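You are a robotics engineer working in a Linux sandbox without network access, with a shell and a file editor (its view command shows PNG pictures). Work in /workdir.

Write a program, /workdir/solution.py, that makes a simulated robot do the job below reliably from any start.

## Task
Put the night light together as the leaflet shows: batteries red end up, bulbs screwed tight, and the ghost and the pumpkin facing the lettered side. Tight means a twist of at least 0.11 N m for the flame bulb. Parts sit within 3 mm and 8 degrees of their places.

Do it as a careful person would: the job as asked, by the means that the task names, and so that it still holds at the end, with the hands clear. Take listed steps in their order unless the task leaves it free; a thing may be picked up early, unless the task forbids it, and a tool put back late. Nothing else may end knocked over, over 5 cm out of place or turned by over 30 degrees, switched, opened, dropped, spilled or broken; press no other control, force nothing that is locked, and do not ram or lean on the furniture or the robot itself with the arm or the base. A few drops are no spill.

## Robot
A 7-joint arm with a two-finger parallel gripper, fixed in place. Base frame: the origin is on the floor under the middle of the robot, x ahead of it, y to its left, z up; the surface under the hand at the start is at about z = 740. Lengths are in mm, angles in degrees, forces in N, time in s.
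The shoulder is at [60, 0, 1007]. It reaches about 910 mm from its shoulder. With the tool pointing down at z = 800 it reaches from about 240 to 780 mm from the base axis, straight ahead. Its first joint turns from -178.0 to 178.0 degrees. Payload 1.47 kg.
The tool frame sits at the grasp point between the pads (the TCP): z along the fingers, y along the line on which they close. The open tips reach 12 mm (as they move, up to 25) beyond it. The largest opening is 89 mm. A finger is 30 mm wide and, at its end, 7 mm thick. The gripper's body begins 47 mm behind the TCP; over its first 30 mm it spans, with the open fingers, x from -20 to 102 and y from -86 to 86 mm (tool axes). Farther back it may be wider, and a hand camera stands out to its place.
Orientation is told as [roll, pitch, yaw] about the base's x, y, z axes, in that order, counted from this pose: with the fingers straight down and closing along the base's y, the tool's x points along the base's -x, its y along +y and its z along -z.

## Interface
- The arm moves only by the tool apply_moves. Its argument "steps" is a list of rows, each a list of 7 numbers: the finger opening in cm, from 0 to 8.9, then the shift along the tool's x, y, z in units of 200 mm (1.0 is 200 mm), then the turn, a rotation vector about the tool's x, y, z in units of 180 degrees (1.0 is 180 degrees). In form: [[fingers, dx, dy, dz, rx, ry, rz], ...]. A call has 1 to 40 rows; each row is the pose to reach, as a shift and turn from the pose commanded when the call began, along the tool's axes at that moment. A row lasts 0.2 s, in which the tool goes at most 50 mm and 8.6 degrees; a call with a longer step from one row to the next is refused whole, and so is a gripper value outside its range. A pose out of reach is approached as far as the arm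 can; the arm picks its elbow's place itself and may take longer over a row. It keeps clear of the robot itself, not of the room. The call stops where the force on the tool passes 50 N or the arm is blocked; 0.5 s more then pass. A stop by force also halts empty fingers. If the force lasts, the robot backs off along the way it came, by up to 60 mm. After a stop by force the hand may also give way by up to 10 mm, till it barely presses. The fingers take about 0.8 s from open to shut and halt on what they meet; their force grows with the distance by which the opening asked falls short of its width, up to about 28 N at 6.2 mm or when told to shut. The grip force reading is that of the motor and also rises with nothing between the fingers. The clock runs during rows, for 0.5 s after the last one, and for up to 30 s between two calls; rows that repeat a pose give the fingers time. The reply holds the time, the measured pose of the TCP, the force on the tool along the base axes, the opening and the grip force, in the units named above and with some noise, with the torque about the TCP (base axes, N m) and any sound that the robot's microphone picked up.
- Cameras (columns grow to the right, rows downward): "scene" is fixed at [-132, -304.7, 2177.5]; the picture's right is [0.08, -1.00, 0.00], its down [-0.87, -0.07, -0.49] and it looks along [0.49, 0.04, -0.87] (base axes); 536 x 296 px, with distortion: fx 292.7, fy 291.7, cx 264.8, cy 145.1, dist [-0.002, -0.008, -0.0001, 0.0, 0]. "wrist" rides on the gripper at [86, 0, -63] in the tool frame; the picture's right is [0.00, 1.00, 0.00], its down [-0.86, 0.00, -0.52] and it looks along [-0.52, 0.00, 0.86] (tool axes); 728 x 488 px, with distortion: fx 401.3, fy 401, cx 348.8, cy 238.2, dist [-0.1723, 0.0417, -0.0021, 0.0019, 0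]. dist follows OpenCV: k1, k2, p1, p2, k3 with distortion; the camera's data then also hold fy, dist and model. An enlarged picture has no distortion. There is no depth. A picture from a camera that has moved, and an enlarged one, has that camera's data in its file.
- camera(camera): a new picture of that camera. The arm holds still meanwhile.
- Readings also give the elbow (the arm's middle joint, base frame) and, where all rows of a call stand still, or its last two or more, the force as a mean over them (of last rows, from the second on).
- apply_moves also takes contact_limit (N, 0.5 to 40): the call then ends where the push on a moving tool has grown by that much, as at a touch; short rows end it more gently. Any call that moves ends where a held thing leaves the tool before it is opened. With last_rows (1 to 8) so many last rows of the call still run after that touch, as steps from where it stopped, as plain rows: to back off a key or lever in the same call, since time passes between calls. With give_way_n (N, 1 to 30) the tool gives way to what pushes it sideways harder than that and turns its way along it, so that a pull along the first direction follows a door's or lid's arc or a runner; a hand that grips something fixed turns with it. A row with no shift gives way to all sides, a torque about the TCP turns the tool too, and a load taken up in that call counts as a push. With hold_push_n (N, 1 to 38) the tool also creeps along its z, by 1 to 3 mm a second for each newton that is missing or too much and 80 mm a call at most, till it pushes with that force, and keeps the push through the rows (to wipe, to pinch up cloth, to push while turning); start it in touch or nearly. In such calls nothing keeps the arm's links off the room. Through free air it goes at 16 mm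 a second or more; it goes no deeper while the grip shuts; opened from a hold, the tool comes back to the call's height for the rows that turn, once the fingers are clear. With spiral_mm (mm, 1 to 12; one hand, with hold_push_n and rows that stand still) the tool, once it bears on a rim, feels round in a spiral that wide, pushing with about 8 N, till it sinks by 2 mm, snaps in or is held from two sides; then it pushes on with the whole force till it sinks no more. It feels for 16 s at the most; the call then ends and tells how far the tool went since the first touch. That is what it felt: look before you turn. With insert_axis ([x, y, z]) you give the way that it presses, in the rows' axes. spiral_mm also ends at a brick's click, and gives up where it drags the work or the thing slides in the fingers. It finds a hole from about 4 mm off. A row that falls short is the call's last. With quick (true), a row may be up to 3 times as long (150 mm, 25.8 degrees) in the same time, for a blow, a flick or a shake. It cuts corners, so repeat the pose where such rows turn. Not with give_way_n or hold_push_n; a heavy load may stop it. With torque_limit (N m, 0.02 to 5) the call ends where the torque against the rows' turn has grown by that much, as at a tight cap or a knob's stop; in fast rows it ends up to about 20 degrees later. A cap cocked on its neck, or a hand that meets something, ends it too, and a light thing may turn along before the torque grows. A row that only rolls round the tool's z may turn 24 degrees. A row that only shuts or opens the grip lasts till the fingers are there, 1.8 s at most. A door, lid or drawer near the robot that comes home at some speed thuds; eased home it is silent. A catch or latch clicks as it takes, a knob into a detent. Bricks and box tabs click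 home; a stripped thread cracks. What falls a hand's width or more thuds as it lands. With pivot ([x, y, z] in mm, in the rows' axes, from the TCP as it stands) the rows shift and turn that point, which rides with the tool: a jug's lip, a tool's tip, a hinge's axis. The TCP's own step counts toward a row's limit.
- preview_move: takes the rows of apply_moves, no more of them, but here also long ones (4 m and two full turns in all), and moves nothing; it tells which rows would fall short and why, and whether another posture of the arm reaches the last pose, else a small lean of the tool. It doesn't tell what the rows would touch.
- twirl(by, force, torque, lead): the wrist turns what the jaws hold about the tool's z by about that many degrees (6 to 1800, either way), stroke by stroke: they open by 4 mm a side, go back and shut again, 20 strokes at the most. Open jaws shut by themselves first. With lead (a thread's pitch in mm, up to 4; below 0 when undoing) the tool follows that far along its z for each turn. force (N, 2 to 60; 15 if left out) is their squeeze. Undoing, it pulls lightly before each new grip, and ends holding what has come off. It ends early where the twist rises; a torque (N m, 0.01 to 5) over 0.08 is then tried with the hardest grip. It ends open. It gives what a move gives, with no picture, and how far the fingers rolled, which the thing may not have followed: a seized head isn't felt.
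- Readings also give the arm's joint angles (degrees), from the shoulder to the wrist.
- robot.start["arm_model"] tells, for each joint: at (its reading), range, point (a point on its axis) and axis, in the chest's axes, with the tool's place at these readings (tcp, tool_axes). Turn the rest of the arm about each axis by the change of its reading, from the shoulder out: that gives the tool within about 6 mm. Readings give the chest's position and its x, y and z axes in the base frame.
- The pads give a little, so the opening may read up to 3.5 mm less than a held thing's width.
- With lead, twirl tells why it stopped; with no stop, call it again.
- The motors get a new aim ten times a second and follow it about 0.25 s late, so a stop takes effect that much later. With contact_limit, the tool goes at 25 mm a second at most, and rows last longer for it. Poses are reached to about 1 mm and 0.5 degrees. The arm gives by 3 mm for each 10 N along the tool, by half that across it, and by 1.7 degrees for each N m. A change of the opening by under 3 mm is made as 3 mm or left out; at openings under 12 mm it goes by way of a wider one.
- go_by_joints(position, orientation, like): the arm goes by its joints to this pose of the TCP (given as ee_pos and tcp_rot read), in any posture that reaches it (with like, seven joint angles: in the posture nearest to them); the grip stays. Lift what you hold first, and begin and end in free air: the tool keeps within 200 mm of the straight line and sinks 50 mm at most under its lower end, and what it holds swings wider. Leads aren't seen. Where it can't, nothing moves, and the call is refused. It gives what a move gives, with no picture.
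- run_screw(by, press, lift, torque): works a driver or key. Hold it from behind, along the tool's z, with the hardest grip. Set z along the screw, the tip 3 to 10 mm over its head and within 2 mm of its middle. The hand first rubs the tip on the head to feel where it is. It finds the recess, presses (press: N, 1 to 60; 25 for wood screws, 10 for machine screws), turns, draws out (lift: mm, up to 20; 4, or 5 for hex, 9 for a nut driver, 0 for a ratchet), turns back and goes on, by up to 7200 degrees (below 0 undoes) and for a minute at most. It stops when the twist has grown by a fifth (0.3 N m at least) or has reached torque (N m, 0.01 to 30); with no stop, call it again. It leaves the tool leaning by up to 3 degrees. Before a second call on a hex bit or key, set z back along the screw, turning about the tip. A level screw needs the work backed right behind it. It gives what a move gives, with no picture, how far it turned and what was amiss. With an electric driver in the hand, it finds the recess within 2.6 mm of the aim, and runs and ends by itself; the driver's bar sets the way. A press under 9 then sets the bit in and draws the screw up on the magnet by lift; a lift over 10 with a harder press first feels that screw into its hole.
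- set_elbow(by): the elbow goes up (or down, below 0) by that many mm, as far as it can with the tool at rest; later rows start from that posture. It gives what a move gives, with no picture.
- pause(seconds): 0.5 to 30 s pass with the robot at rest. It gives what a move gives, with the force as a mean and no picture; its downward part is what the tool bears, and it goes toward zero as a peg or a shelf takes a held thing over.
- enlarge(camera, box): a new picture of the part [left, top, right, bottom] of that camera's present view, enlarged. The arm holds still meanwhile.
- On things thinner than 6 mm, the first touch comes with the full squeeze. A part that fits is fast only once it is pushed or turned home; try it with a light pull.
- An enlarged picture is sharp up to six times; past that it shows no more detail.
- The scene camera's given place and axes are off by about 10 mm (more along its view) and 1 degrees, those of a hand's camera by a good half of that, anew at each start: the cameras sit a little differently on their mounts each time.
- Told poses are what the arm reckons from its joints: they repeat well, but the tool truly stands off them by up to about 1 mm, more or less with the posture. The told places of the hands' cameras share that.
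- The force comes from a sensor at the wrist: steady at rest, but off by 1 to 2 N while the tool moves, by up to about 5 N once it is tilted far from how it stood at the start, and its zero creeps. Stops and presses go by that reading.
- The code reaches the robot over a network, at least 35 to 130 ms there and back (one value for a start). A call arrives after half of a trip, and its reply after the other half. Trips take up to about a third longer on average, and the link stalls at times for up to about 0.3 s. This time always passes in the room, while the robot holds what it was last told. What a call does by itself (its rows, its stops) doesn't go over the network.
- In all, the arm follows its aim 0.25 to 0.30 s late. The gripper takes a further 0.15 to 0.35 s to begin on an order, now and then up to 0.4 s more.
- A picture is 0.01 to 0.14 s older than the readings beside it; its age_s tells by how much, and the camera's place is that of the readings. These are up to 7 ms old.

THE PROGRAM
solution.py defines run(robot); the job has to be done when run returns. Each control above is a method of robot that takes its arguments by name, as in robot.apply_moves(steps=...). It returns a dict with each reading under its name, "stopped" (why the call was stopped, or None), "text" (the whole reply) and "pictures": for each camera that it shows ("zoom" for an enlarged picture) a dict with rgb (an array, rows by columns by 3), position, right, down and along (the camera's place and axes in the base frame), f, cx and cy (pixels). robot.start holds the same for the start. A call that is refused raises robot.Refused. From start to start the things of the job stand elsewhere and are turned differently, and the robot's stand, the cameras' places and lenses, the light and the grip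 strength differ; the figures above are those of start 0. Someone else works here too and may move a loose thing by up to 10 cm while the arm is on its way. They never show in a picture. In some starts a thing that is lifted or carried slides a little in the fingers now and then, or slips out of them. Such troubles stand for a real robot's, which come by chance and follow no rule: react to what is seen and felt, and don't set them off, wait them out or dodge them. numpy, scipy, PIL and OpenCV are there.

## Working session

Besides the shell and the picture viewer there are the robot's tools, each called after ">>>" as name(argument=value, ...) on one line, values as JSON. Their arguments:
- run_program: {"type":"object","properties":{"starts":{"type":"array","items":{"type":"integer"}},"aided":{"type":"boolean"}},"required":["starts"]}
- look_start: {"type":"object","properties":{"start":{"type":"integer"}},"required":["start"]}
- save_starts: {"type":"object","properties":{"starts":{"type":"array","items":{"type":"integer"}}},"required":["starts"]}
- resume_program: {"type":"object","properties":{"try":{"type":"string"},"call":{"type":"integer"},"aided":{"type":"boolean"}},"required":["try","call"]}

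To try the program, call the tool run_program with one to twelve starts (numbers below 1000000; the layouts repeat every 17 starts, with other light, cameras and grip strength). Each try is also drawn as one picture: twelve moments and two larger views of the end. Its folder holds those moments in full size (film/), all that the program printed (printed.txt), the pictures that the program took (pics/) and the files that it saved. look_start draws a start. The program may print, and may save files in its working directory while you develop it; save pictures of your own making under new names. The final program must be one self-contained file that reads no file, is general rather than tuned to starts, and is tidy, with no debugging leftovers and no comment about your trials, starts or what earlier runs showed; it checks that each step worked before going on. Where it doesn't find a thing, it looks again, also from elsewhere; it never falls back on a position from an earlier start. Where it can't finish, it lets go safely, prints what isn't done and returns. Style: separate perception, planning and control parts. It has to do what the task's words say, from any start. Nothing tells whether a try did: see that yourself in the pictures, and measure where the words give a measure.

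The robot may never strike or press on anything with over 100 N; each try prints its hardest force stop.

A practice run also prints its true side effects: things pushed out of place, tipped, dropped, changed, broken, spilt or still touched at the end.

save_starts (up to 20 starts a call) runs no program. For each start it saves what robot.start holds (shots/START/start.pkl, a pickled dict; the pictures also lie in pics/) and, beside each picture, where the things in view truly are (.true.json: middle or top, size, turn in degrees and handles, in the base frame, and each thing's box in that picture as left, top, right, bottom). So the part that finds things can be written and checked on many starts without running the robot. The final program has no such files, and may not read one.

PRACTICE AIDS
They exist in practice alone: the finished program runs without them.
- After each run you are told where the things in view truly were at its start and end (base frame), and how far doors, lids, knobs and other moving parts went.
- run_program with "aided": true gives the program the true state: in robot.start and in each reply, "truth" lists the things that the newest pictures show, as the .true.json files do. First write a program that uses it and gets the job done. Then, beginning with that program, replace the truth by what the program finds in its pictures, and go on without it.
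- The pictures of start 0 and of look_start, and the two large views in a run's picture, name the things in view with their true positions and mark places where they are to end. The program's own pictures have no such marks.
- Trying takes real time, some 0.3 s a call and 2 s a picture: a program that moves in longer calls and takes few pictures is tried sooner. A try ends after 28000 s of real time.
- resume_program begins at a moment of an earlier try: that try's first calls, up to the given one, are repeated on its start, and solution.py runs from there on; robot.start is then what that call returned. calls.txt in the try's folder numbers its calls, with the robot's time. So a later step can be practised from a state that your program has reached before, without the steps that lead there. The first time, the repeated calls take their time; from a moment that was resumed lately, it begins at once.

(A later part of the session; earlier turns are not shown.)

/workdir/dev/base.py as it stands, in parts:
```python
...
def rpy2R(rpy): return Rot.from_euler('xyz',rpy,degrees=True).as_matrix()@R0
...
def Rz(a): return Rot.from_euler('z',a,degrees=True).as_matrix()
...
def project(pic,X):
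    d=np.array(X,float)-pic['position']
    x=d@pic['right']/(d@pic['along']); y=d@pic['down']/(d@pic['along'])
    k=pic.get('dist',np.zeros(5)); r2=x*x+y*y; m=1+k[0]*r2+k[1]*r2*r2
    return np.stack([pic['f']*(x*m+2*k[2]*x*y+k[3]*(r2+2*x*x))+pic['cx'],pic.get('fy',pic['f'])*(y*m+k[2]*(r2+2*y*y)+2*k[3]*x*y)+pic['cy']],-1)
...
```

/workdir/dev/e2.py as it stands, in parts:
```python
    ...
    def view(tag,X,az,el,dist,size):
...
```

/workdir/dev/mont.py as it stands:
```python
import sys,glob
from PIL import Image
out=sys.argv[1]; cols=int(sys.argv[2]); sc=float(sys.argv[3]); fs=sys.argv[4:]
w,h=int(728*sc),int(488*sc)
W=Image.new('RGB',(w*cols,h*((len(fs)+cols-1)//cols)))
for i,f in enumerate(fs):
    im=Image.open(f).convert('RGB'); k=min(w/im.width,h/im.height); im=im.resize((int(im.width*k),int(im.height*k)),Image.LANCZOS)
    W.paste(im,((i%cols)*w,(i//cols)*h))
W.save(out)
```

View /tmp/a.png

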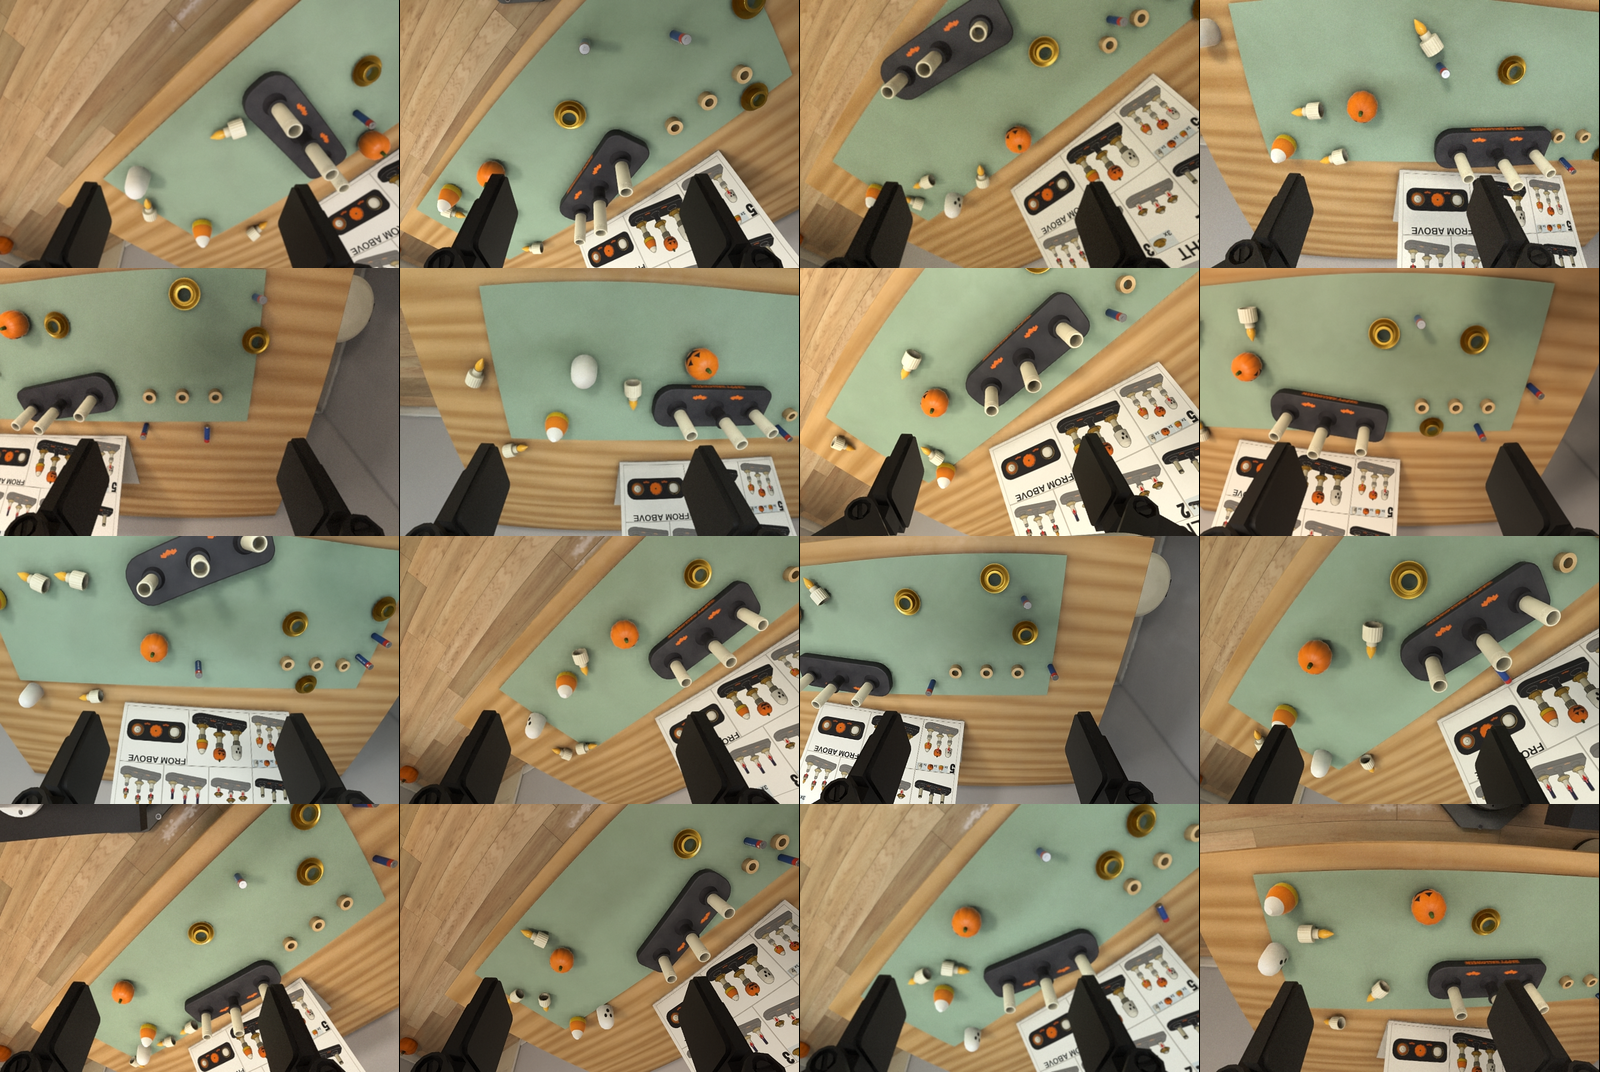

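```bash
cd /workdir && cat > dev/ba.py <<'EOF'
import sys; sys.path.insert(0,'dev')
from base import *
from scipy.optimize import least_squares
np.set_printoptions(suppress=True,precision=3,linewidth=170)
L=pickle.load(open('runs/005_start9/log.pkl','rb'))
L2=pickle.load(open('runs/004_start9/log.pkl','rb'))
V=[(t,r) for t,r in L[1:]+L2[1:6] if 'wrist' in r['pictures'] and not t.startswith('g')]
print(V[0][1].keys())
# told mount
for t,r in V[:14]:
    p=r['pictures']['wrist']; R=rpy2R(r['tcp_rot'])
    C=np.array([p['right'],p['down'],p['along']]).T
    print(t,R.T@(p['position']-r['ee_pos']),Rot.from_matrix(R.T@C).as_euler('xyz',degrees=True))
sift=cv2.SIFT_create(contrastThreshold=0.02)
F=[]
for t,r in V:
    p=r['pictures']['wrist']; g=cv2.cvtColor(p['rgb'],cv2.COLOR_RGB2GRAY)
    m=np.full(g.shape,255,np.uint8); m[310:,:230]=0; m[310:,490:]=0
    k,d=sift.detectAndCompute(g,m); F.append((np.array([x.pt for x in k]),d)); 
print([len(f[0]) for f in F])
def rays(p,uv,x):
    K=np.array([[p['f']*(1+x[6]),0,p['cx']+x[7]],[0,p['fy']*(1+x[6]),p['cy']+x[8]],[0,0,1]])
    n=cv2.undistortPointsIter(uv.reshape(-1,1,2),K,p['dist']+[x[9],0,0,0,0],None,None,(3,30,1e-9)).reshape(-1,2)
    C=np.array([p['right'],p['down'],p['along']]).T
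    d=np.c_[n,np.ones(len(n))]@(C@Rot.from_rotvec(x[3:6],degrees=True).as_matrix()).T
    return p['position']+C@x[:3],d/np.linalg.norm(d,axis=1)[:,None]
M=[]
bf=cv2.BFMatcher()
for i in range(len(V)):
    for j in range(i):
        ms=[a for a,b in bf.knnMatch(F[i][1],F[j][1],k=2) if a.distance<0.65*b.distance]
        if len(ms)>15: M.append((i,j,F[i][0][[a.queryIdx for a in ms]],F[j][0][[a.trainIdx for a in ms]]))
print(len(M),sum(len(m[2]) for m in M))
def res(x,split=False):
    out=[]
    for i,j,a,b in M:
        o1,d1=rays(V[i][1]['pictures']['wrist'],a,x); o2,d2=rays(V[j][1]['pictures']['wrist'],b,x)
        t=o2-o1; t/=np.linalg.norm(t)
        n1=np.cross(t,d1); n2=np.cross(t,d2)
        out.append(400*(n1*d2).sum(1)/np.sqrt((n1**2).sum(1)+(n2**2).sum(1)))
    return out if split else np.concatenate(out)
for n in (6,9,10):
    x=np.zeros(n)
    for fs in (3,0.5):
        x=least_squares(lambda x:res(np.r_[x,np.zeros(10-n)]),x,loss='cauchy',f_scale=fs,x_scale='jac').x
    X=np.r_[x,np.zeros(10-n)]
    print(x,np.median(np.abs(res(X))))
for (i,j,a,b),r in list(zip(M,res(X,True)))[::4]: print(i,j,len(a),round(np.median(r),2),round(np.median(np.abs(r-np.median(r))),2),end=' | ')
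EOF
time python3 dev/ba.py; F=(runs/005_start9/pics/*wrist.png); python3 dev/mont.py /tmp/a.png 3 0.75 ${F[1]} ${F[3]} ${F[5]} ${F[@]:13:6}
```

```text
dict_keys(['stopped', 'text', 'taken', 'truth', 'pictures'])Traceback (most recent call last):
  File "/workdir/dev/ba.py", line 11, in <module>
    p=r['pictures']['wrist']; R=rpy2R(r['tcp_rot'])
                                      ~^^^^^^^^^^^
KeyError: 'tcp_rot'

real	0m0.929s
user	0m0.824s
sys	0m0.195s
```

View /tmp/a.png

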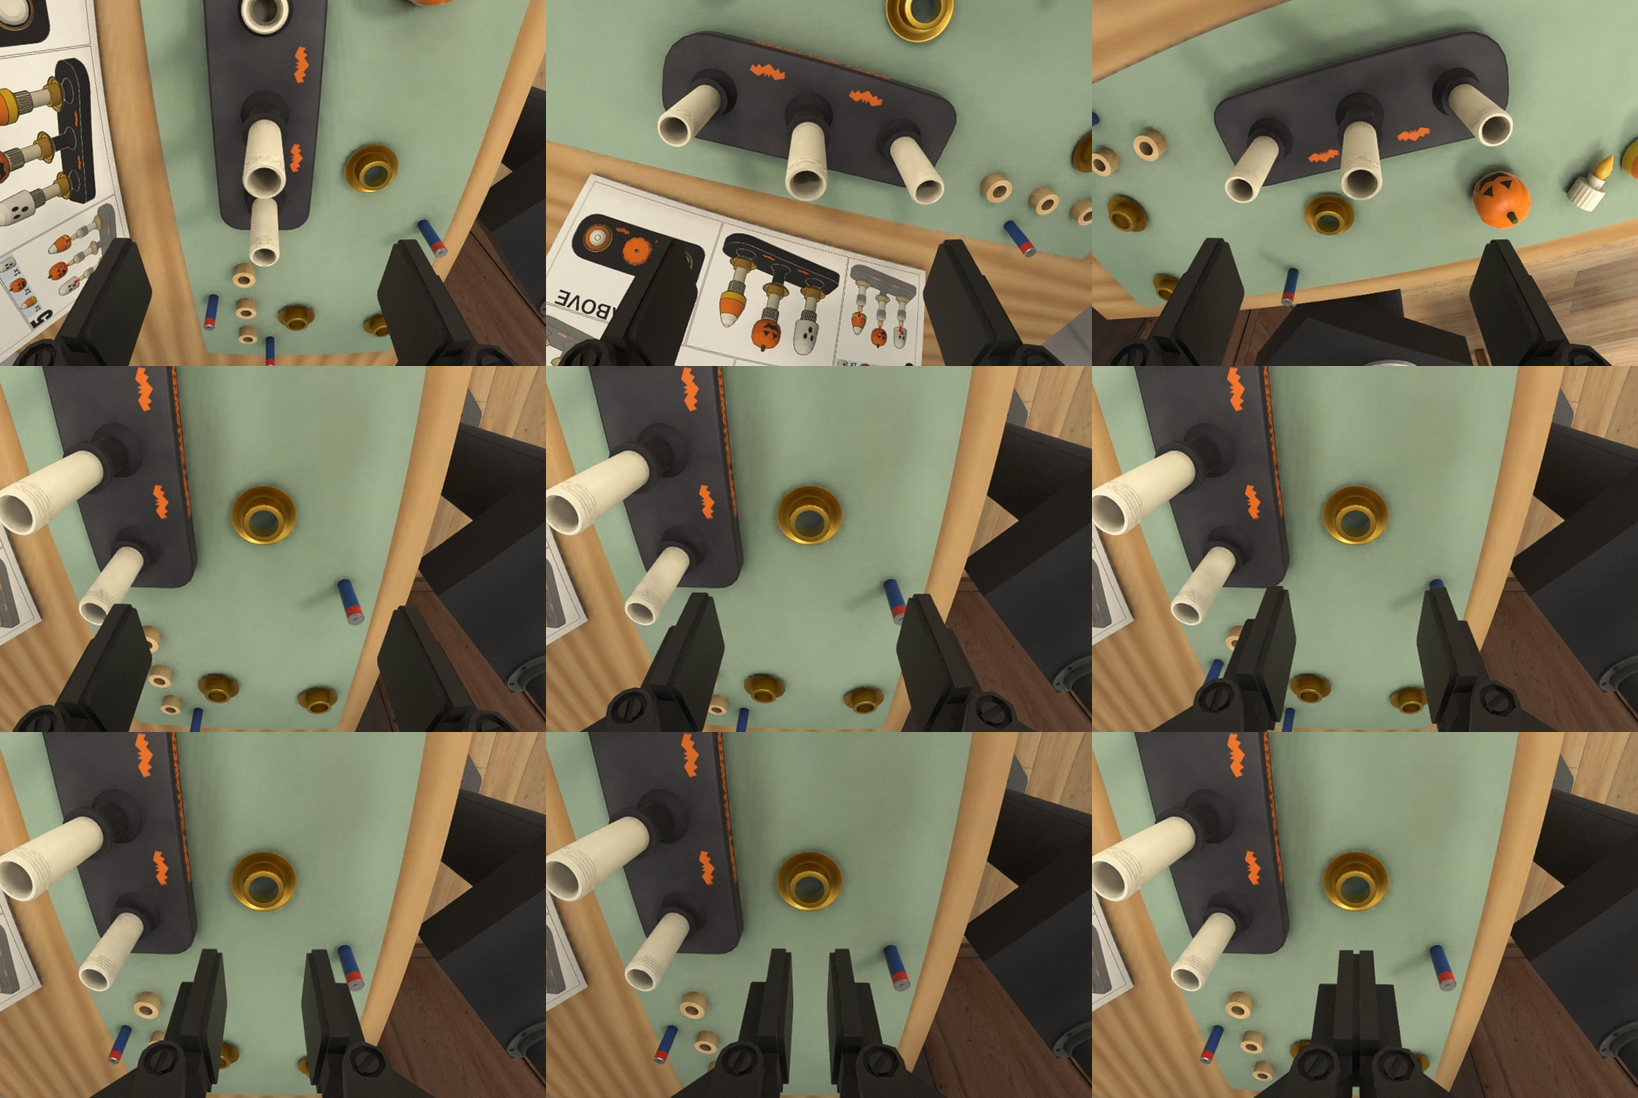

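```bash
cd /workdir && python3 - <<'EOF'
s=open('dev/ba.py').read()
s=s.replace("for t,r in V[:14]:","for t,r in [(k,pickle.load(open(f'shots/{k}/start.pkl','rb'))) for k in range(0,17,3)]:")
open('dev/ba.py','w').write(s)
EOF
time python3 dev/ba.py
```

```text
dict_keys(['stopped', 'text', 'taken', 'truth', 'pictures'])
0 [ 85.291   0.64  -63.35 ] [-31.144   0.054  90.067]
3 [ 85.6  -0.7 -63.3] [-31.151   0.03   89.973]
6 [ 87.2  -0.1 -63.4] [-31.18   -0.069  89.93 ]
9 [ 86.505   0.637 -63.301] [-31.039   0.086  89.985]
12 [ 87.   -0.6 -63.3] [-31.118  -0.042  90.095]
15 [ 86.2   1.2 -63.2] [-31.198  -0.054  90.04 ]
[542, 676, 735, 616, 481, 701, 605, 529, 1091, 502, 545, 861, 939, 576, 941]
98 7648
[-0.203  2.051  1.563 -0.036 -0.439 -0.327] 0.4442425292278702
[-0.241  2.01   1.033 -0.055 -0.46  -0.325  0.002 -0.205  0.056] 0.4442744973232869
[-0.243  2.016  0.995 -0.052 -0.465 -0.325  0.002 -0.245  0.035  0.   ] 0.4449981151047286
1 0 97 -0.05 0.23 | 3 1 40 0.21 7.58 | 4 3 38 -0.02 1.65 | 5 3 42 0.09 0.42 | 6 2 74 -0.05 0.39 | 7 0 106 -0.08 0.62 | 7 4 27 -0.77 12.53 | 8 1 126 0.04 0.2 | 8 5 101 0.11 0.5 | 9 1 58 -0.04 1.08 | 9 5 67 -0.21 0.32 | 10 0 57 0.27 0.75 | 10 4 30 -0.39 2.07 | 11 0 146 -0.19 0.22 | 11 5 143 0.16 0.15 | 11 9 66 0.11 0.31 | 12 2 87 0.08 0.39 | 12 7 57 -0.04 11.82 | 13 0 87 0.04 0.3 | 13 4 25 -0.4 78.85 | 13 8 73 0.13 0.26 | 13 12 56 -0.01 0.22 | 14 3 36 -0.17 28.16 | 14 8 198 -0.02 0.27 | 14 12 284 0.05 0.14 | 
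real	0m22.119s
user	0m28.284s
sys	0m0.534s
```

```bash
cd /workdir && cat > dev/fit0.py <<'EOF'
import sys; sys.path.insert(0,'/workdir/dev')
from base import *
from scipy.optimize import least_squares
np.set_printoptions(suppress=True,precision=2,linewidth=170)
CAL=np.array([-0.203,2.051,1.563,-0.036,-0.439,-0.327])
def fix(p,x=CAL):
    p=dict(p); C=np.array([p['right'],p['down'],p['along']]).T; C=Rot.from_matrix(C).as_matrix()
    p['position']=p['position']+C@x[:3]; C=C@Rot.from_rotvec(x[3:6],degrees=True).as_matrix()
    p['right'],p['down'],p['along']=C.T; return p
L=pickle.load(open('/workdir/runs/005_start9/log.pkl','rb'))
L2=pickle.load(open('/workdir/runs/004_start9/log.pkl','rb'))
Z=[fix(r['pictures']['zoom']) for t,r in L2 if 'zoom' in r['pictures']]
Z5=[fix(r['pictures']['zoom']) for t,r in L if 'zoom' in r['pictures']]
def section(p,c,a,rr=32,h0=-6,h1=70,s=9):
    """picture resampled on the axial plane facing the camera"""
    c=np.array(c,float);a=np.array(a,float); e=np.cross(a,p['position']-c); e/=np.linalg.norm(e)
    r,h=np.meshgrid(np.arange(-rr,rr,1/s),np.arange(h1,h0,-1/s))
    uv=project(p,c+r[...,None]*e+h[...,None]*a).astype(np.float32)
    im=cv2.remap(p['rgb'],uv[...,0],uv[...,1],cv2.INTER_LINEAR).copy()
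    for k in range(-rr//5*5,rr,5): cv2.line(im,(int((k+rr)*s),0),(int((k+rr)*s),6 if k else 9999),(255,0,255),1)
    for k in range(h0//5*5,h1,5):
        y=int((h1-k)*s); cv2.line(im,(0,y),(im.shape[1],y),(255,0,255),1) if k%10==0 else None; cv2.putText(im,str(k),(0,y),0,0.4,(0,0,0))
    return im
if __name__=='__main__':
    ax=Rz(15)@[1,0,0.]
    ims=[section(Z[0],[478,312,746],[0,0,1],30,-6,135,5),section(Z[0],np.array([478,312,746])+Rz(-45)@[80,0,0],[0,0,1],30,-6,135,5),
     section(Z[3],[361,280,746],[0,0,1],32,-20,50,10),section(Z[6],np.array([548,66,761.5])-30*ax,ax,20,-5,65,10)]
    H=max(i.shape[0] for i in ims); im=np.hstack([np.pad(i,((0,H-i.shape[0]),(0,0),(0,0))) for i in ims])
    ims=[section(Z[4],[477,148,746],[0,0,1],32,-15,70,6),section(Z[9],[598,28,746],[0,0,1],32,-15,70,6),section(Z[10],[731,-64,744],[0,0,1],32,-15,70,6),section(Z[11],[206,568,746],[0,0,1],32,-15,70,6)]
    im2=np.hstack(ims); W=max(im.shape[1],im2.shape[1])
    cv2.imwrite('/tmp/a.png',np.vstack([np.pad(i,((0,0),(0,W-i.shape[1]),(0,0))) for i in (im,im2)])[...,::-1])
EOF
python3 dev/fit0.py
```

```text
(no output)
```

View /tmp/a.png

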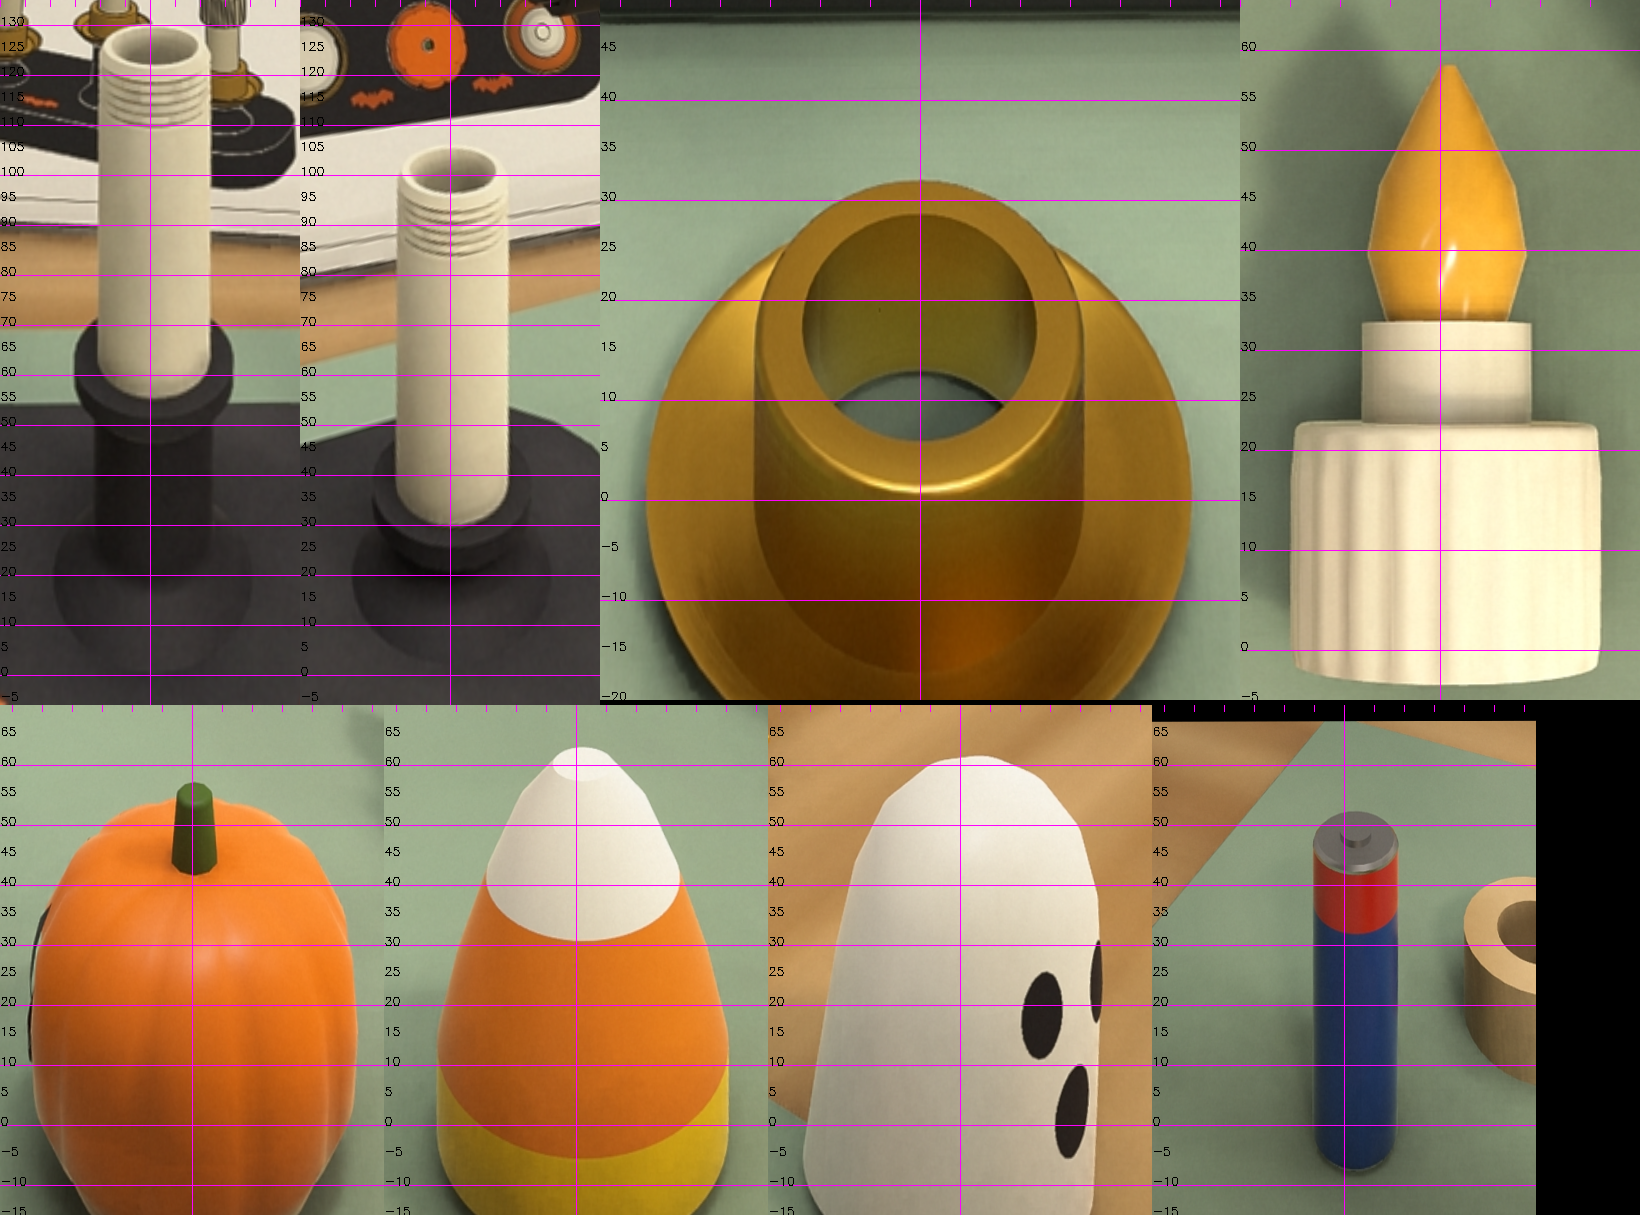

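```bash
mkdir -p /workdir/src && cd /workdir && cat > src/a_geom.py <<'EOF'
"""Assembles the night light: drip collars, batteries, flame bulbs, shades.

Parts: geometry and models, perception, planning, control, the job.
Lengths are in mm and angles in degrees, in the robot's base frame.
"""
import cv2
import numpy as np
from scipy.ndimage import map_coordinates
from scipy.optimize import least_squares
from scipy.spatial.transform import Rotation

# =============================================================================
# Geometry and models
# =============================================================================

EX, EY, UP = np.eye(3)
TOOL_DOWN = np.diag([-1.0, 1.0, -1.0])

DESK_Z = 740.0
MAT_Z = 746.0
MAT_HALF = np.array([430.0, 160.0])


def unit(v):
    v = np.asarray(v, float)
    return v / np.maximum(np.linalg.norm(v, axis=-1, keepdims=True), 1e-12)


def turn(axis, degrees):
    return Rotation.from_rotvec(unit(axis) * degrees, degrees=True).as_matrix()


def turn_vector(R):
    return Rotation.from_matrix(R).as_rotvec(degrees=True)


def angle_between(a, b):
    return np.degrees(np.arccos(np.clip(np.sum(unit(a) * unit(b), axis=-1), -1, 1)))


def heading(v):
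    return np.degrees(np.arctan2(v[1], v[0]))


def level(degrees):
    return np.array([np.cos(np.radians(degrees)), np.sin(np.radians(degrees)), 0.0])


def wrap(degrees):
    return (degrees + 180.0) % 360.0 - 180.0


def swing(a, b):
    """The least rotation that takes direction a to direction b."""
    axis = np.cross(a, b)
    if np.linalg.norm(axis) < 1e-9:
        axis = np.cross(a, EY if abs(a[1]) < 0.9 else EX)
    return turn(axis, angle_between(a, b))


def box_distance(points, low, high):
    q = np.maximum(np.asarray(low) - points, points - np.asarray(high))
    return np.linalg.norm(np.maximum(q, 0), axis=-1) + np.minimum(q.max(axis=-1), 0)


class Pose:
    """A place p and an orientation R."""

    def __init__(self, p=(0, 0, 0), R=None):
        self.p = np.array(p, float)
        self.R = np.eye(3) if R is None else np.array(R, float)

    def __matmul__(self, other):
        return Pose(self.p + self.R @ other.p, self.R @ other.R)

    def __call__(self, points):
        return np.asarray(points, float) @ self.R.T + self.p

    def local(self, points):
        return (np.asarray(points, float) - self.p) @ self.R

    def inverse(self):
        return Pose(-self.R.T @ self.p, self.R.T)

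    def shifted(self, by):
        return Pose(self.p + by, self.R)

    def turned(self, R, about):
        return Pose(about + R @ (self.p - about), R @ self.R)

    @property
    def axis(self):
        return self.R[:, 2]


class Shape:
    """A solid of revolution about z.

    The profile runs counter-clockwise through (radius, height, paint, rim): the paint
    is that of the band up to the next corner; a rim shows as a line from any side.
    """

    CELL, MARGIN = 0.25, 6.0

    def __init__(self, *profile):
        self.corners = np.array([row[:2] for row in profile], float)
        self.paints = [row[2] for row in profile]
        self.rims = [len(row) > 3 for row in profile]
        self.bands = np.roll(self.corners, -1, axis=0) - self.corners
        self.normals = unit(self.bands[:, ::-1] * [1, -1])
        self.radius = self.corners[:, 0].max()
        self.low, self.height = self.corners[:, 1].min(), self.corners[:, 1].max()
        self.middle = np.array([0, 0, (self.low + self.height) / 2])
        self.reach = np.hypot(self.corners[:, 0], self.corners[:, 1] - self.middle[2]).max()
        self._field = None

    def _distance_field(self):
        r = np.arange(0, self.radius + self.MARGIN, self.CELL)
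        h = np.arange(self.low - self.MARGIN, self.height + self.MARGIN, self.CELL)
        grid = np.stack(np.meshgrid(r, h, indexing="ij"), -1)
        nearest = np.full(grid.shape[:2], np.inf)
        inside = np.zeros(grid.shape[:2], bool)
        for corner, band in zip(self.corners, self.bands):
            if corner[0] == 0 and band[0] == 0:
                continue
            d = grid - corner
            t = np.clip(d @ band / (band @ band), 0, 1)
            nearest = np.minimum(nearest, np.linalg.norm(d - t[..., None] * band, axis=-1))
            if band[1]:
                t = (d[..., 1] + 1e-6) / band[1]
                inside ^= (t >= 0) & (t < 1) & (d[..., 0] < t * band[0])
        return np.where(inside, -nearest, nearest)

    def distance(self, points):
        """Signed distance of points (in the shape's frame) from the surface."""
        if self._field is None:
            self._field = self._distance_field()
        at = np.stack([np.hypot(points[..., 0], points[..., 1]),
                       points[..., 2] - self.low + self.MARGIN]) / self.CELL
        top = np.reshape(self._field.shape, (2,) + (1,) * (at.ndim - 1)) - 1
        kept = np.clip(at, 0, top)
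        near = map_coordinates(self._field, kept, order=1, mode="nearest")
        beyond = np.linalg.norm(at - kept, axis=0) * self.CELL
        return np.where(beyond > 0, np.hypot(near + 0.7 * beyond, 0.7 * beyond), near)

    def surface(self, spacing):
        """Points spread over the surface, with their normals and paints."""
        points, normals, paints = [], [], []
        for corner, band, normal, paint in zip(self.corners, self.bands, self.normals,
                                               self.paints):
            count = max(1, round(np.linalg.norm(band) / spacing))
            for t in (np.arange(count) + 0.5) / count if paint else ():
                r, h = corner + t * band
                n = max(3, round(2 * np.pi * r / spacing))
                ring = _ring((np.arange(n) + t) * 2 * np.pi / n)
                points.append(r * ring + h * UP)
                normals.append(normal[0] * ring + normal[1] * UP)
                paints += [paint] * n
        return np.vstack(points), np.vstack(normals), np.array(paints)

    def outline(self, eye, spacing):
        """Points and tangents of the rims and contours for an eye in the shape's frame."""
        points, tangents = [], []
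        for i, ((r, h), band, normal) in enumerate(zip(self.corners, self.bands, self.normals)):
            if r > 0 and (self.paints[i] or self.paints[i - 1]):
                n = max(8, round(2 * np.pi * r / spacing))
                ring = _ring(np.arange(n) * 2 * np.pi / n)
                sight = np.stack([ring @ eye - r, np.full(n, eye[2] - h)], 1)
                keep = self.rims[i] | ((sight @ normal > 0) != (sight @ self.normals[i - 1] > 0))
                points.append(r * ring[keep] + h * UP)
                tangents.append(np.cross(UP, ring[keep]))
            if not self.paints[i] or normal[0] < 0.05:
                continue
            cosine = (r - normal[1] * (eye[2] - h) / normal[0]) / max(np.hypot(*eye[:2]), 1e-6)
            if abs(cosine) < 1:
                n = max(1, round(np.linalg.norm(band) / spacing))
                along = (r, h) + ((np.arange(n) + 0.5) / n)[:, None] * band
                sides = np.arctan2(eye[1], eye[0]) + np.arccos(cosine) * np.array([-1, 1])
                for out in _ring(sides):
                    points.append(along[:, :1] * out + along[:, 1:] * UP)
                    tangents.append(np.tile(unit(band[0] * out + band[1] * UP), (n, 1)))
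        return np.vstack(points), np.vstack(tangents)


def _ring(angles):
    return np.stack([np.cos(angles), np.sin(angles), np.zeros(len(angles))], 1)


EOF
cat > src/b_models.py <<'EOF'
RIM = True
SHAPES = {
    "collar": Shape((11.7, 0, "gold", RIM), (22, 0, "gold"), (27, 3.5, "gold"),
                    (27, 4.0, "gold"), (22, 1.5, "gold"), (16.5, 1.5, "gold"),
                    (16.5, 17, "gold"), (15.5, 18, "gold"), (11.7, 18, "gold", RIM)),
    "battery": Shape((0, 0, "steel"), (6.4, 0, "steel"), (7, 0.6, "blue", RIM),
                     (7, 38, "red", RIM), (7, 48, "steel", RIM), (6.3, 48.7, "steel"),
                     (2.5, 48.7, None), (2.5, 50, None), (0, 50, None)),
    "bulb": Shape((0, 20, None), (12.3, 20, None), (12.3, 0, "white", RIM),
                  (15.0, 0, "white", RIM), (15.5, 2, "white"), (15.5, 22, "white"),
                  (14.7, 25, "white"), (8.5, 25, "white"), (8.5, 35, "white", RIM),
                  (6, 35, "amber"), (7.9, 42, "amber"), (6.8, 48, "amber"),
                  (0.8, 60, "amber"), (0, 60, None)),
    "ghost": Shape((0, 40, None), (10, 40, None), (10, 0, "white", RIM), (23.5, 0, "white"),
                   (22, 20, "white"), (21, 36, "white"), (18.5, 47, "white"),
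                   (13, 55, "white"), (6, 59, "white"), (0, 60, None)),
    "pumpkin": Shape((0, 40, None), (10, 40, None), (10, 0, "orange", RIM), (19, 0, "orange"),
                     (24, 7, "orange"), (26.5, 18, "orange"), (25.5, 30, "orange"),
                     (20, 41, "orange"), (12, 46, "orange"), (3.8, 46, "stalk"),
                     (2.8, 57, "stalk"), (0, 57, None)),
    "corn": Shape((0, 40, None), (10, 40, None), (10, 0, "yellow", RIM), (23.5, 0, "yellow"),
                  (24, 14, "orange", RIM), (20.5, 29, "orange"), (16, 42.5, "white", RIM),
                  (10.5, 55, "white"), (4.7, 62, "white"), (0, 62, None)),
    "cup": Shape((0, 0, None), (13, 0, "wood", RIM), (13, 16, "wood", RIM),
                 (7.5, 16, None, RIM), (7.5, 1, None), (0, 1, None)),
    "tube": Shape((0, -63, None), (11, -63, "white", RIM), (11, -0.7, "white"),
                  (10.5, 0, "white"), (8.5, 0, None, RIM), (8.5, -46, None), (0, -46, None)),
}


def tip_depth(opening):
    """How far the finger tips stand beyond the TCP at this opening."""
    return np.sqrt(55.0 ** 2 - (opening / 2 - 9.0) ** 2) - 30.0


def finger_boxes(opening):
    """The fingers as boxes (low and high corner) in the tool frame."""
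    tip, inner = tip_depth(opening), opening / 2
    boxes = []
    for half_width, thick, start, end in ((15, 7, 0, 45), (12, 13, 11, 45), (17, 24, 40, 60)):
        for y in ((inner, inner + thick), (-inner - thick, -inner)):
            boxes.append(((-half_width, y[0], tip - end), (half_width, y[1], tip - start)))
    return boxes


EOF
cat > src/c_view.py <<'EOF'
# =============================================================================
# Perception
# =============================================================================

class View:
    """A picture of the wrist camera, with the camera's pose corrected by the mount's error."""

    def __init__(self, picture, tool, opening, mount_error):
        self.rgb = np.ascontiguousarray(picture["rgb"])
        self.size = np.array(self.rgb.shape[1::-1])
        self.f = np.array([picture["f"], picture.get("fy", picture["f"])])
        self.centre = np.array([picture["cx"], picture["cy"]])
        self.dist = np.array(picture.get("dist", np.zeros(5)), float)
        axes = np.array([picture["right"], picture["down"], picture["along"]]).T
        self.told = Pose(picture["position"], Rotation.from_matrix(axes).as_matrix())
        self.camera = self.told @ mount_error
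        self.tool, self.opening = tool, opening
        self._contrast = None

    @property
    def eye(self):
        return self.camera.p

    def project(self, points):
        q = self.camera.local(points)
        depth = np.maximum(q[..., 2], 1e-3)
        x, y = np.clip(q[..., 0] / depth, -1.6, 1.6), np.clip(q[..., 1] / depth, -1.6, 1.6)
        k1, k2, p1, p2 = self.dist[:4]
        r2 = x * x + y * y
        radial = 1 + k1 * r2 + k2 * r2 * r2
        return np.stack([x * radial + 2 * p1 * x * y + p2 * (r2 + 2 * x * x),
                         y * radial + 2 * p2 * x * y + p1 * (r2 + 2 * y * y)],
                        -1) * self.f + self.centre

    def directions(self, pixels):
        """Unit rays through these pixels, in the camera's frame."""
        K = np.array([[self.f[0], 0, self.centre[0]], [0, self.f[1], self.centre[1]], [0, 0, 1]])
        flat = cv2.undistortPointsIter(np.asarray(pixels, float).reshape(-1, 1, 2), K, self.dist,
                                       None, None, (cv2.TERM_CRITERIA_COUNT, 20, 0))[:, 0]
        return unit(np.c_[flat, np.ones(len(flat))])

    def on_level(self, pixels, z):
        """Where the rays through these pixels meet the height z."""
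        rays = self.directions(pixels) @ self.camera.R.T
        return self.eye + rays * ((z - self.eye[2]) / np.minimum(rays[:, 2], -1e-3))[:, None]

    def framed(self, pixels, border=2):
        return np.all((pixels >= border) & (pixels <= self.size - 1 - border), axis=-1)

    def behind_fingers(self, points, margin=1.0):
        eye = self.tool.local(self.eye)
        rays = self.tool.local(points) - eye
        rays = np.where(np.abs(rays) < 1e-9, 1e-9, rays)
        hidden = np.zeros(rays.shape[:-1], bool)
        for low, high in finger_boxes(self.opening):
            t1 = (np.array(low) - margin - eye) / rays
            t2 = (np.array(high) + margin - eye) / rays
            enter, leave = np.minimum(t1, t2).max(-1), np.maximum(t1, t2).min(-1)
            hidden |= (enter < leave) & (enter < 1) & (leave > 0)
        return hidden

    def sees(self, points, solids=(), margin=1.0):
        """Which points lie in the picture, hidden neither by the fingers nor by these solids."""
        seen = self.framed(self.project(points)) & ~self.behind_fingers(points, margin)
        rays = unit(self.eye - points)
        for shape, pose in solids:
            to_middle = pose(shape.middle) - points
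            along = np.sum(to_middle * rays, axis=1)
            near = seen & (along > -shape.reach) & (
                np.sum(to_middle ** 2, axis=1) - along ** 2 < shape.reach ** 2)
            if near.any():
                first = np.maximum(along[near] - shape.reach, 0.5)[:, None]
                t = first + (along[near, None] + shape.reach - first) * np.linspace(0, 1, 50) ** 1.3
                march = points[near, None] + t[..., None] * rays[near, None]
                seen[near] = shape.distance(pose.local(march)).min(axis=1) > -0.12
        return seen

    def contrast(self, pixels):
        """Brightness and two colour differences at these pixels."""
        if self._contrast is None:
            mix = np.array([[0.33, 0.33, 0.33], [1.2, -1.2, 0], [0.5, 0.5, -1.0]], np.float32)
            self._contrast = cv2.GaussianBlur(self.rgb.astype(np.float32) @ mix.T, (0, 0), 0.8)
        return sample(self._contrast, pixels)


def sample(image, pixels):
    at = pixels.astype(np.float32)
    return cv2.remap(image, at[..., 0], at[..., 1], cv2.INTER_LINEAR,
                     borderMode=cv2.BORDER_REPLICATE)


class Edges:
    """The outline of a body in one view, with the picture's edges found across it."""

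    def __init__(self, view, body, pose, others, span):
        solids = [(shape, pose @ place) for shape, place in body]
        pixel = np.linalg.norm(solids[0][1].p - view.eye) / view.f[0]
        points, tangents = [], []
        for shape, place in solids:
            p, t = shape.outline(place.local(view.eye), max(1.0, 2 * pixel))
            points.append(place(p))
            tangents.append(t @ place.R.T)
        points, tangents = np.vstack(points), np.vstack(tangents)
        across = np.cross(unit(points - view.eye), tangents)
        keep = np.linalg.norm(across, axis=1) > 0.15
        keep[keep] = view.sees(points[keep], solids + list(others))
        self.pixel, self.eye = pixel, view.eye
        self.start, self.across = points[keep], unit(across[keep])
        self.points = pose.local(self.start)
        self.offsets = self.strength = np.zeros((0, 1))
        if keep.any():
            self._search(view, tangents[keep], span)

    def _search(self, view, tangents, span):
        step = max(0.7 * self.pixel, span / 40)
        offsets = np.arange(-np.ceil(span / step) - 2, np.ceil(span / step) + 3) * step
        line = self.start[:, None] + offsets[:, None] * self.across[:, None]
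        side = max(0.3, self.pixel) * tangents[:, None]
        colour = sum(view.contrast(view.project(line + k * side)) for k in (-1, 0, 1)) / 3
        slope = np.linalg.norm(colour[:, 2:] - colour[:, :-2], axis=2)
        before, here, after = slope[:, :-2], slope[:, 1:-1], slope[:, 2:]
        peak = (here >= before) & (here > after) & (here > 4.0)
        peak &= view.framed(view.project(line[:, 2:-2]))
        shift = 0.5 * (before - after) / np.minimum(before - 2 * here + after, -1e-6)
        self.offsets = offsets[2:-2] + step * np.clip(shift, -0.5, 0.5)
        self.strength = np.where(peak, here / (here + 25.0), 0.0)

    def match(self, pose, spread):
        """Each outline point's gap to its likeliest edge, and how much that counts."""
        moved = np.sum((pose(self.points) - self.start) * self.across, axis=1)
        gaps = self.offsets - moved[:, None]
        weight = self.strength / (1 + (gaps / max(spread, 0.7 * self.pixel)) ** 2) ** 2
        rows, best = np.arange(len(gaps)), weight.argmax(axis=1)
        return gaps[rows, best], weight[rows, best]


def fit_outline(views, body, pose, prior, others=(), spans=(4.0, 2.0, 1.0)):
    """Moves a body, a list of (shape, place), until its outline lies on the views' edges.

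    prior(pose) gives misfits, in standard deviations, with what else is known.
    Returns the pose and the share of the outline that found an edge.
    """
    middle = np.mean([place(shape.middle) for shape, place in body], axis=0)

    def nudged(base, d):
        return base.turned(Rotation.from_rotvec(d[3:]).as_matrix(), base(middle)).shifted(d[:3])

    for span in spans:
        edges = [Edges(view, body, pose, others, 1.3 * span) for view in views]
        edges = [e for e in edges if len(e.points)]
        if not edges:
            return pose, 0.0
        for spread in span * np.array([1, 0.8, 0.6, 0.45, 0.35, 0.28, 0.25]):
            misfit = prior(pose)
            J = np.stack([(prior(nudged(pose, d)) - misfit) / 1e-4 for d in 1e-4 * np.eye(6)], 1)
            H = J.T @ J + np.diag([0.05, 0.05, 0.05, 30, 30, 30])
            g = -J.T @ misfit
            for e in edges:
                gaps, weight = e.match(pose, spread)
                J = np.c_[e.across, np.cross(pose(e.points) - pose(middle), e.across)]
                weight = weight / (0.25 ** 2 + e.pixel ** 2 + 0.2 * spread ** 2)
                H += J.T @ (J * weight[:, None])
                g += J.T @ (weight * gaps)
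            pose = nudged(pose, np.linalg.solve(H, g))
    found = []
    for e in edges:
        gaps, weight = e.match(pose, 0.4)
        found.append((np.abs(gaps) < max(0.45, e.pixel)) & (weight > 0.05))
    return pose, float(np.concatenate(found).mean())


EOF
cat > dev/tools.py <<'EOF'
import sys,glob,pickle,os
np_src=''.join(open(f).read() for f in sorted(glob.glob('/workdir/src/*.py')))
exec(compile(np_src,'solution_src','exec'))
np.set_printoptions(suppress=True,precision=2,linewidth=170)
def draw(view,body,pose,others=(),im=None,col=(255,0,255),sc=1):
    im=cv2.resize(view.rgb,None,fx=sc,fy=sc) if im is None else im
    e=Edges(view,body,pose,others,1.0)
    if len(e.points)==0: return im
    g,w=e.match(pose,0.4)
    for u,gg,ww in zip(view.project(e.start),g,w):
        ok=abs(gg)<max(.45,e.pixel) and ww>.05
        cv2.circle(im,tuple(int(x) for x in ((u+.5)*sc-.5)*16),int(16*1.3),col if ok else (0,255,255),-1,cv2.LINE_AA,4)
    return im
def mont(ims,cols,sc=1,out='/tmp/a.png',size=(728,488)):
    w,h=int(size[0]*sc),int(size[1]*sc); W=np.zeros((h*((len(ims)+cols-1)//cols),w*cols,3),np.uint8)
    for i,im in enumerate(ims):
        k=min(w/im.shape[1],h/im.shape[0]); im=cv2.resize(im,(int(im.shape[1]*k),int(im.shape[0]*k)),interpolation=cv2.INTER_AREA)
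        W[i//cols*h:i//cols*h+im.shape[0],i%cols*w:i%cols*w+im.shape[1]]=im
    cv2.imwrite(out,W[...,::-1])
EOF
cat > dev/fit1.py <<'EOF'
exec(open('/workdir/dev/tools.py').read())
ME=Pose([-0.203,2.051,1.563],Rotation.from_rotvec([-0.036,-0.439,-0.327],degrees=True).as_matrix())
L=pickle.load(open('/workdir/runs/005_start9/log.pkl','rb')); L2=pickle.load(open('/workdir/runs/004_start9/log.pkl','rb'))
MOUNT=Pose([86.505,.637,-63.3],Rotation.from_euler('xyz',[-31.14,0,90],degrees=True).as_matrix())
def mk(p):
    v=View(p,None,88.9,ME); v.tool=v.told@MOUNT.inverse(); return v
Z=[mk(r['pictures']['zoom']) for t,r in L2 if 'zoom' in r['pictures']]
Z5=[mk(r['pictures']['zoom']) for t,r in L if 'zoom' in r['pictures']][:12]
free=lambda p:np.zeros(1)
up=lambda p:p.axis[:2]*2000
if __name__=='__main__':
  ims=[]
  T=SHAPES['tube']
  S=Pose([478,312,746],turn(UP,-45))
  for x,h in ((-80,102),(0,127),(80,102)):
    p,q=fit_outline(Z5+Z[:3],[(T,Pose())],S@Pose([x,0,h]),up); print(p.p,S.local(p.p),q)
    if x==0:
        ims+=[draw(v,[(T,Pose())],p) for v in (Z[2],Z5[0])]
        for v in Z5+Z[:3]:
            p1,q=fit_outline([v],[(T,Pose())],p,up); print('   ',p1.p-p.p,round(q,2))
  for k,vs,P in (('collar',Z[3:4],Pose([361,280,746])),('bulb',Z[6:9],Pose(np.array([548,66,761.5])-31*level(15),swing(UP,level(15)))),('pumpkin',Z[4:6],Pose([477,148,746])),('corn',Z[9:10],Pose([598,28,746])),('ghost',Z[10:11],Pose([733,-62,744],swing(UP,unit([.1,-.15,1])))),('battery',Z[11:12],Pose([206,568,746]))):
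    b=[(SHAPES[k],Pose())]
    p,q=fit_outline(vs,b,P,free if k in('bulb','ghost') else up); print(k,p.p,p.axis,q); ims+=[draw(v,b,p) for v in vs[:1+(k=='bulb')]]
  mont(ims,3,.75)
EOF
time python3 dev/fit1.py
```

```text
[421.9  368.09 846.81] [-79.33  -0.   100.81] 0.9421416234887737
[478.87 311.69 871.66] [  0.83   0.39 125.66] 0.9371954520844613
    [ 1.23 -1.13  2.45] 0.87
    [ 0.04 -0.83  0.98] 0.9
    [-0.58 -0.57  1.56] 0.89
    [ 1.79 -0.16  2.87] 0.8
    [1.37 0.92 2.37] 0.8
    [ 0.99 -1.    3.37] 0.89
    [-0.41  0.44 -0.57] 0.8
    [ 0.12 -0.78  1.33] 0.94
    [ 0.81  1.19 -0.93] 0.77
    [-0.54 -0.69  2.8 ] 0.97
    [ 1.47 -0.7   2.66] 0.86
    [ 0.8  -1.55  2.4 ] 0.84
    [ 1.97  1.81 -1.05] 0.79
    [-0.83 -0.7   3.15] 0.86
    [-1.76 -1.38  1.53] 0.99
[535.66 255.52 846.35] [ 80.71   0.84 100.35] 0.9287042777433354
collar [363.13 282.24 743.63] [-0. -0.  1.] 0.5846153846153846
bulb [517.83  57.45 760.76] [ 0.97  0.25 -0.01] 0.8381294964028777
pumpkin [476.28 147.79 746.5 ] [0. 0. 1.] 0.3392857142857143
corn [607.08  26.67 739.76] [-0.  0.  1.] 0.2513812154696133
ghost [726.1  -61.18 743.87] [ 0.1  -0.12  0.99] 0.8571428571428571
battery [207.85 567.67 745.24] [ 0. -0.  1.] 1.0
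real	0m5.009s
user	0m3.691s
sys	0m0.562s
```

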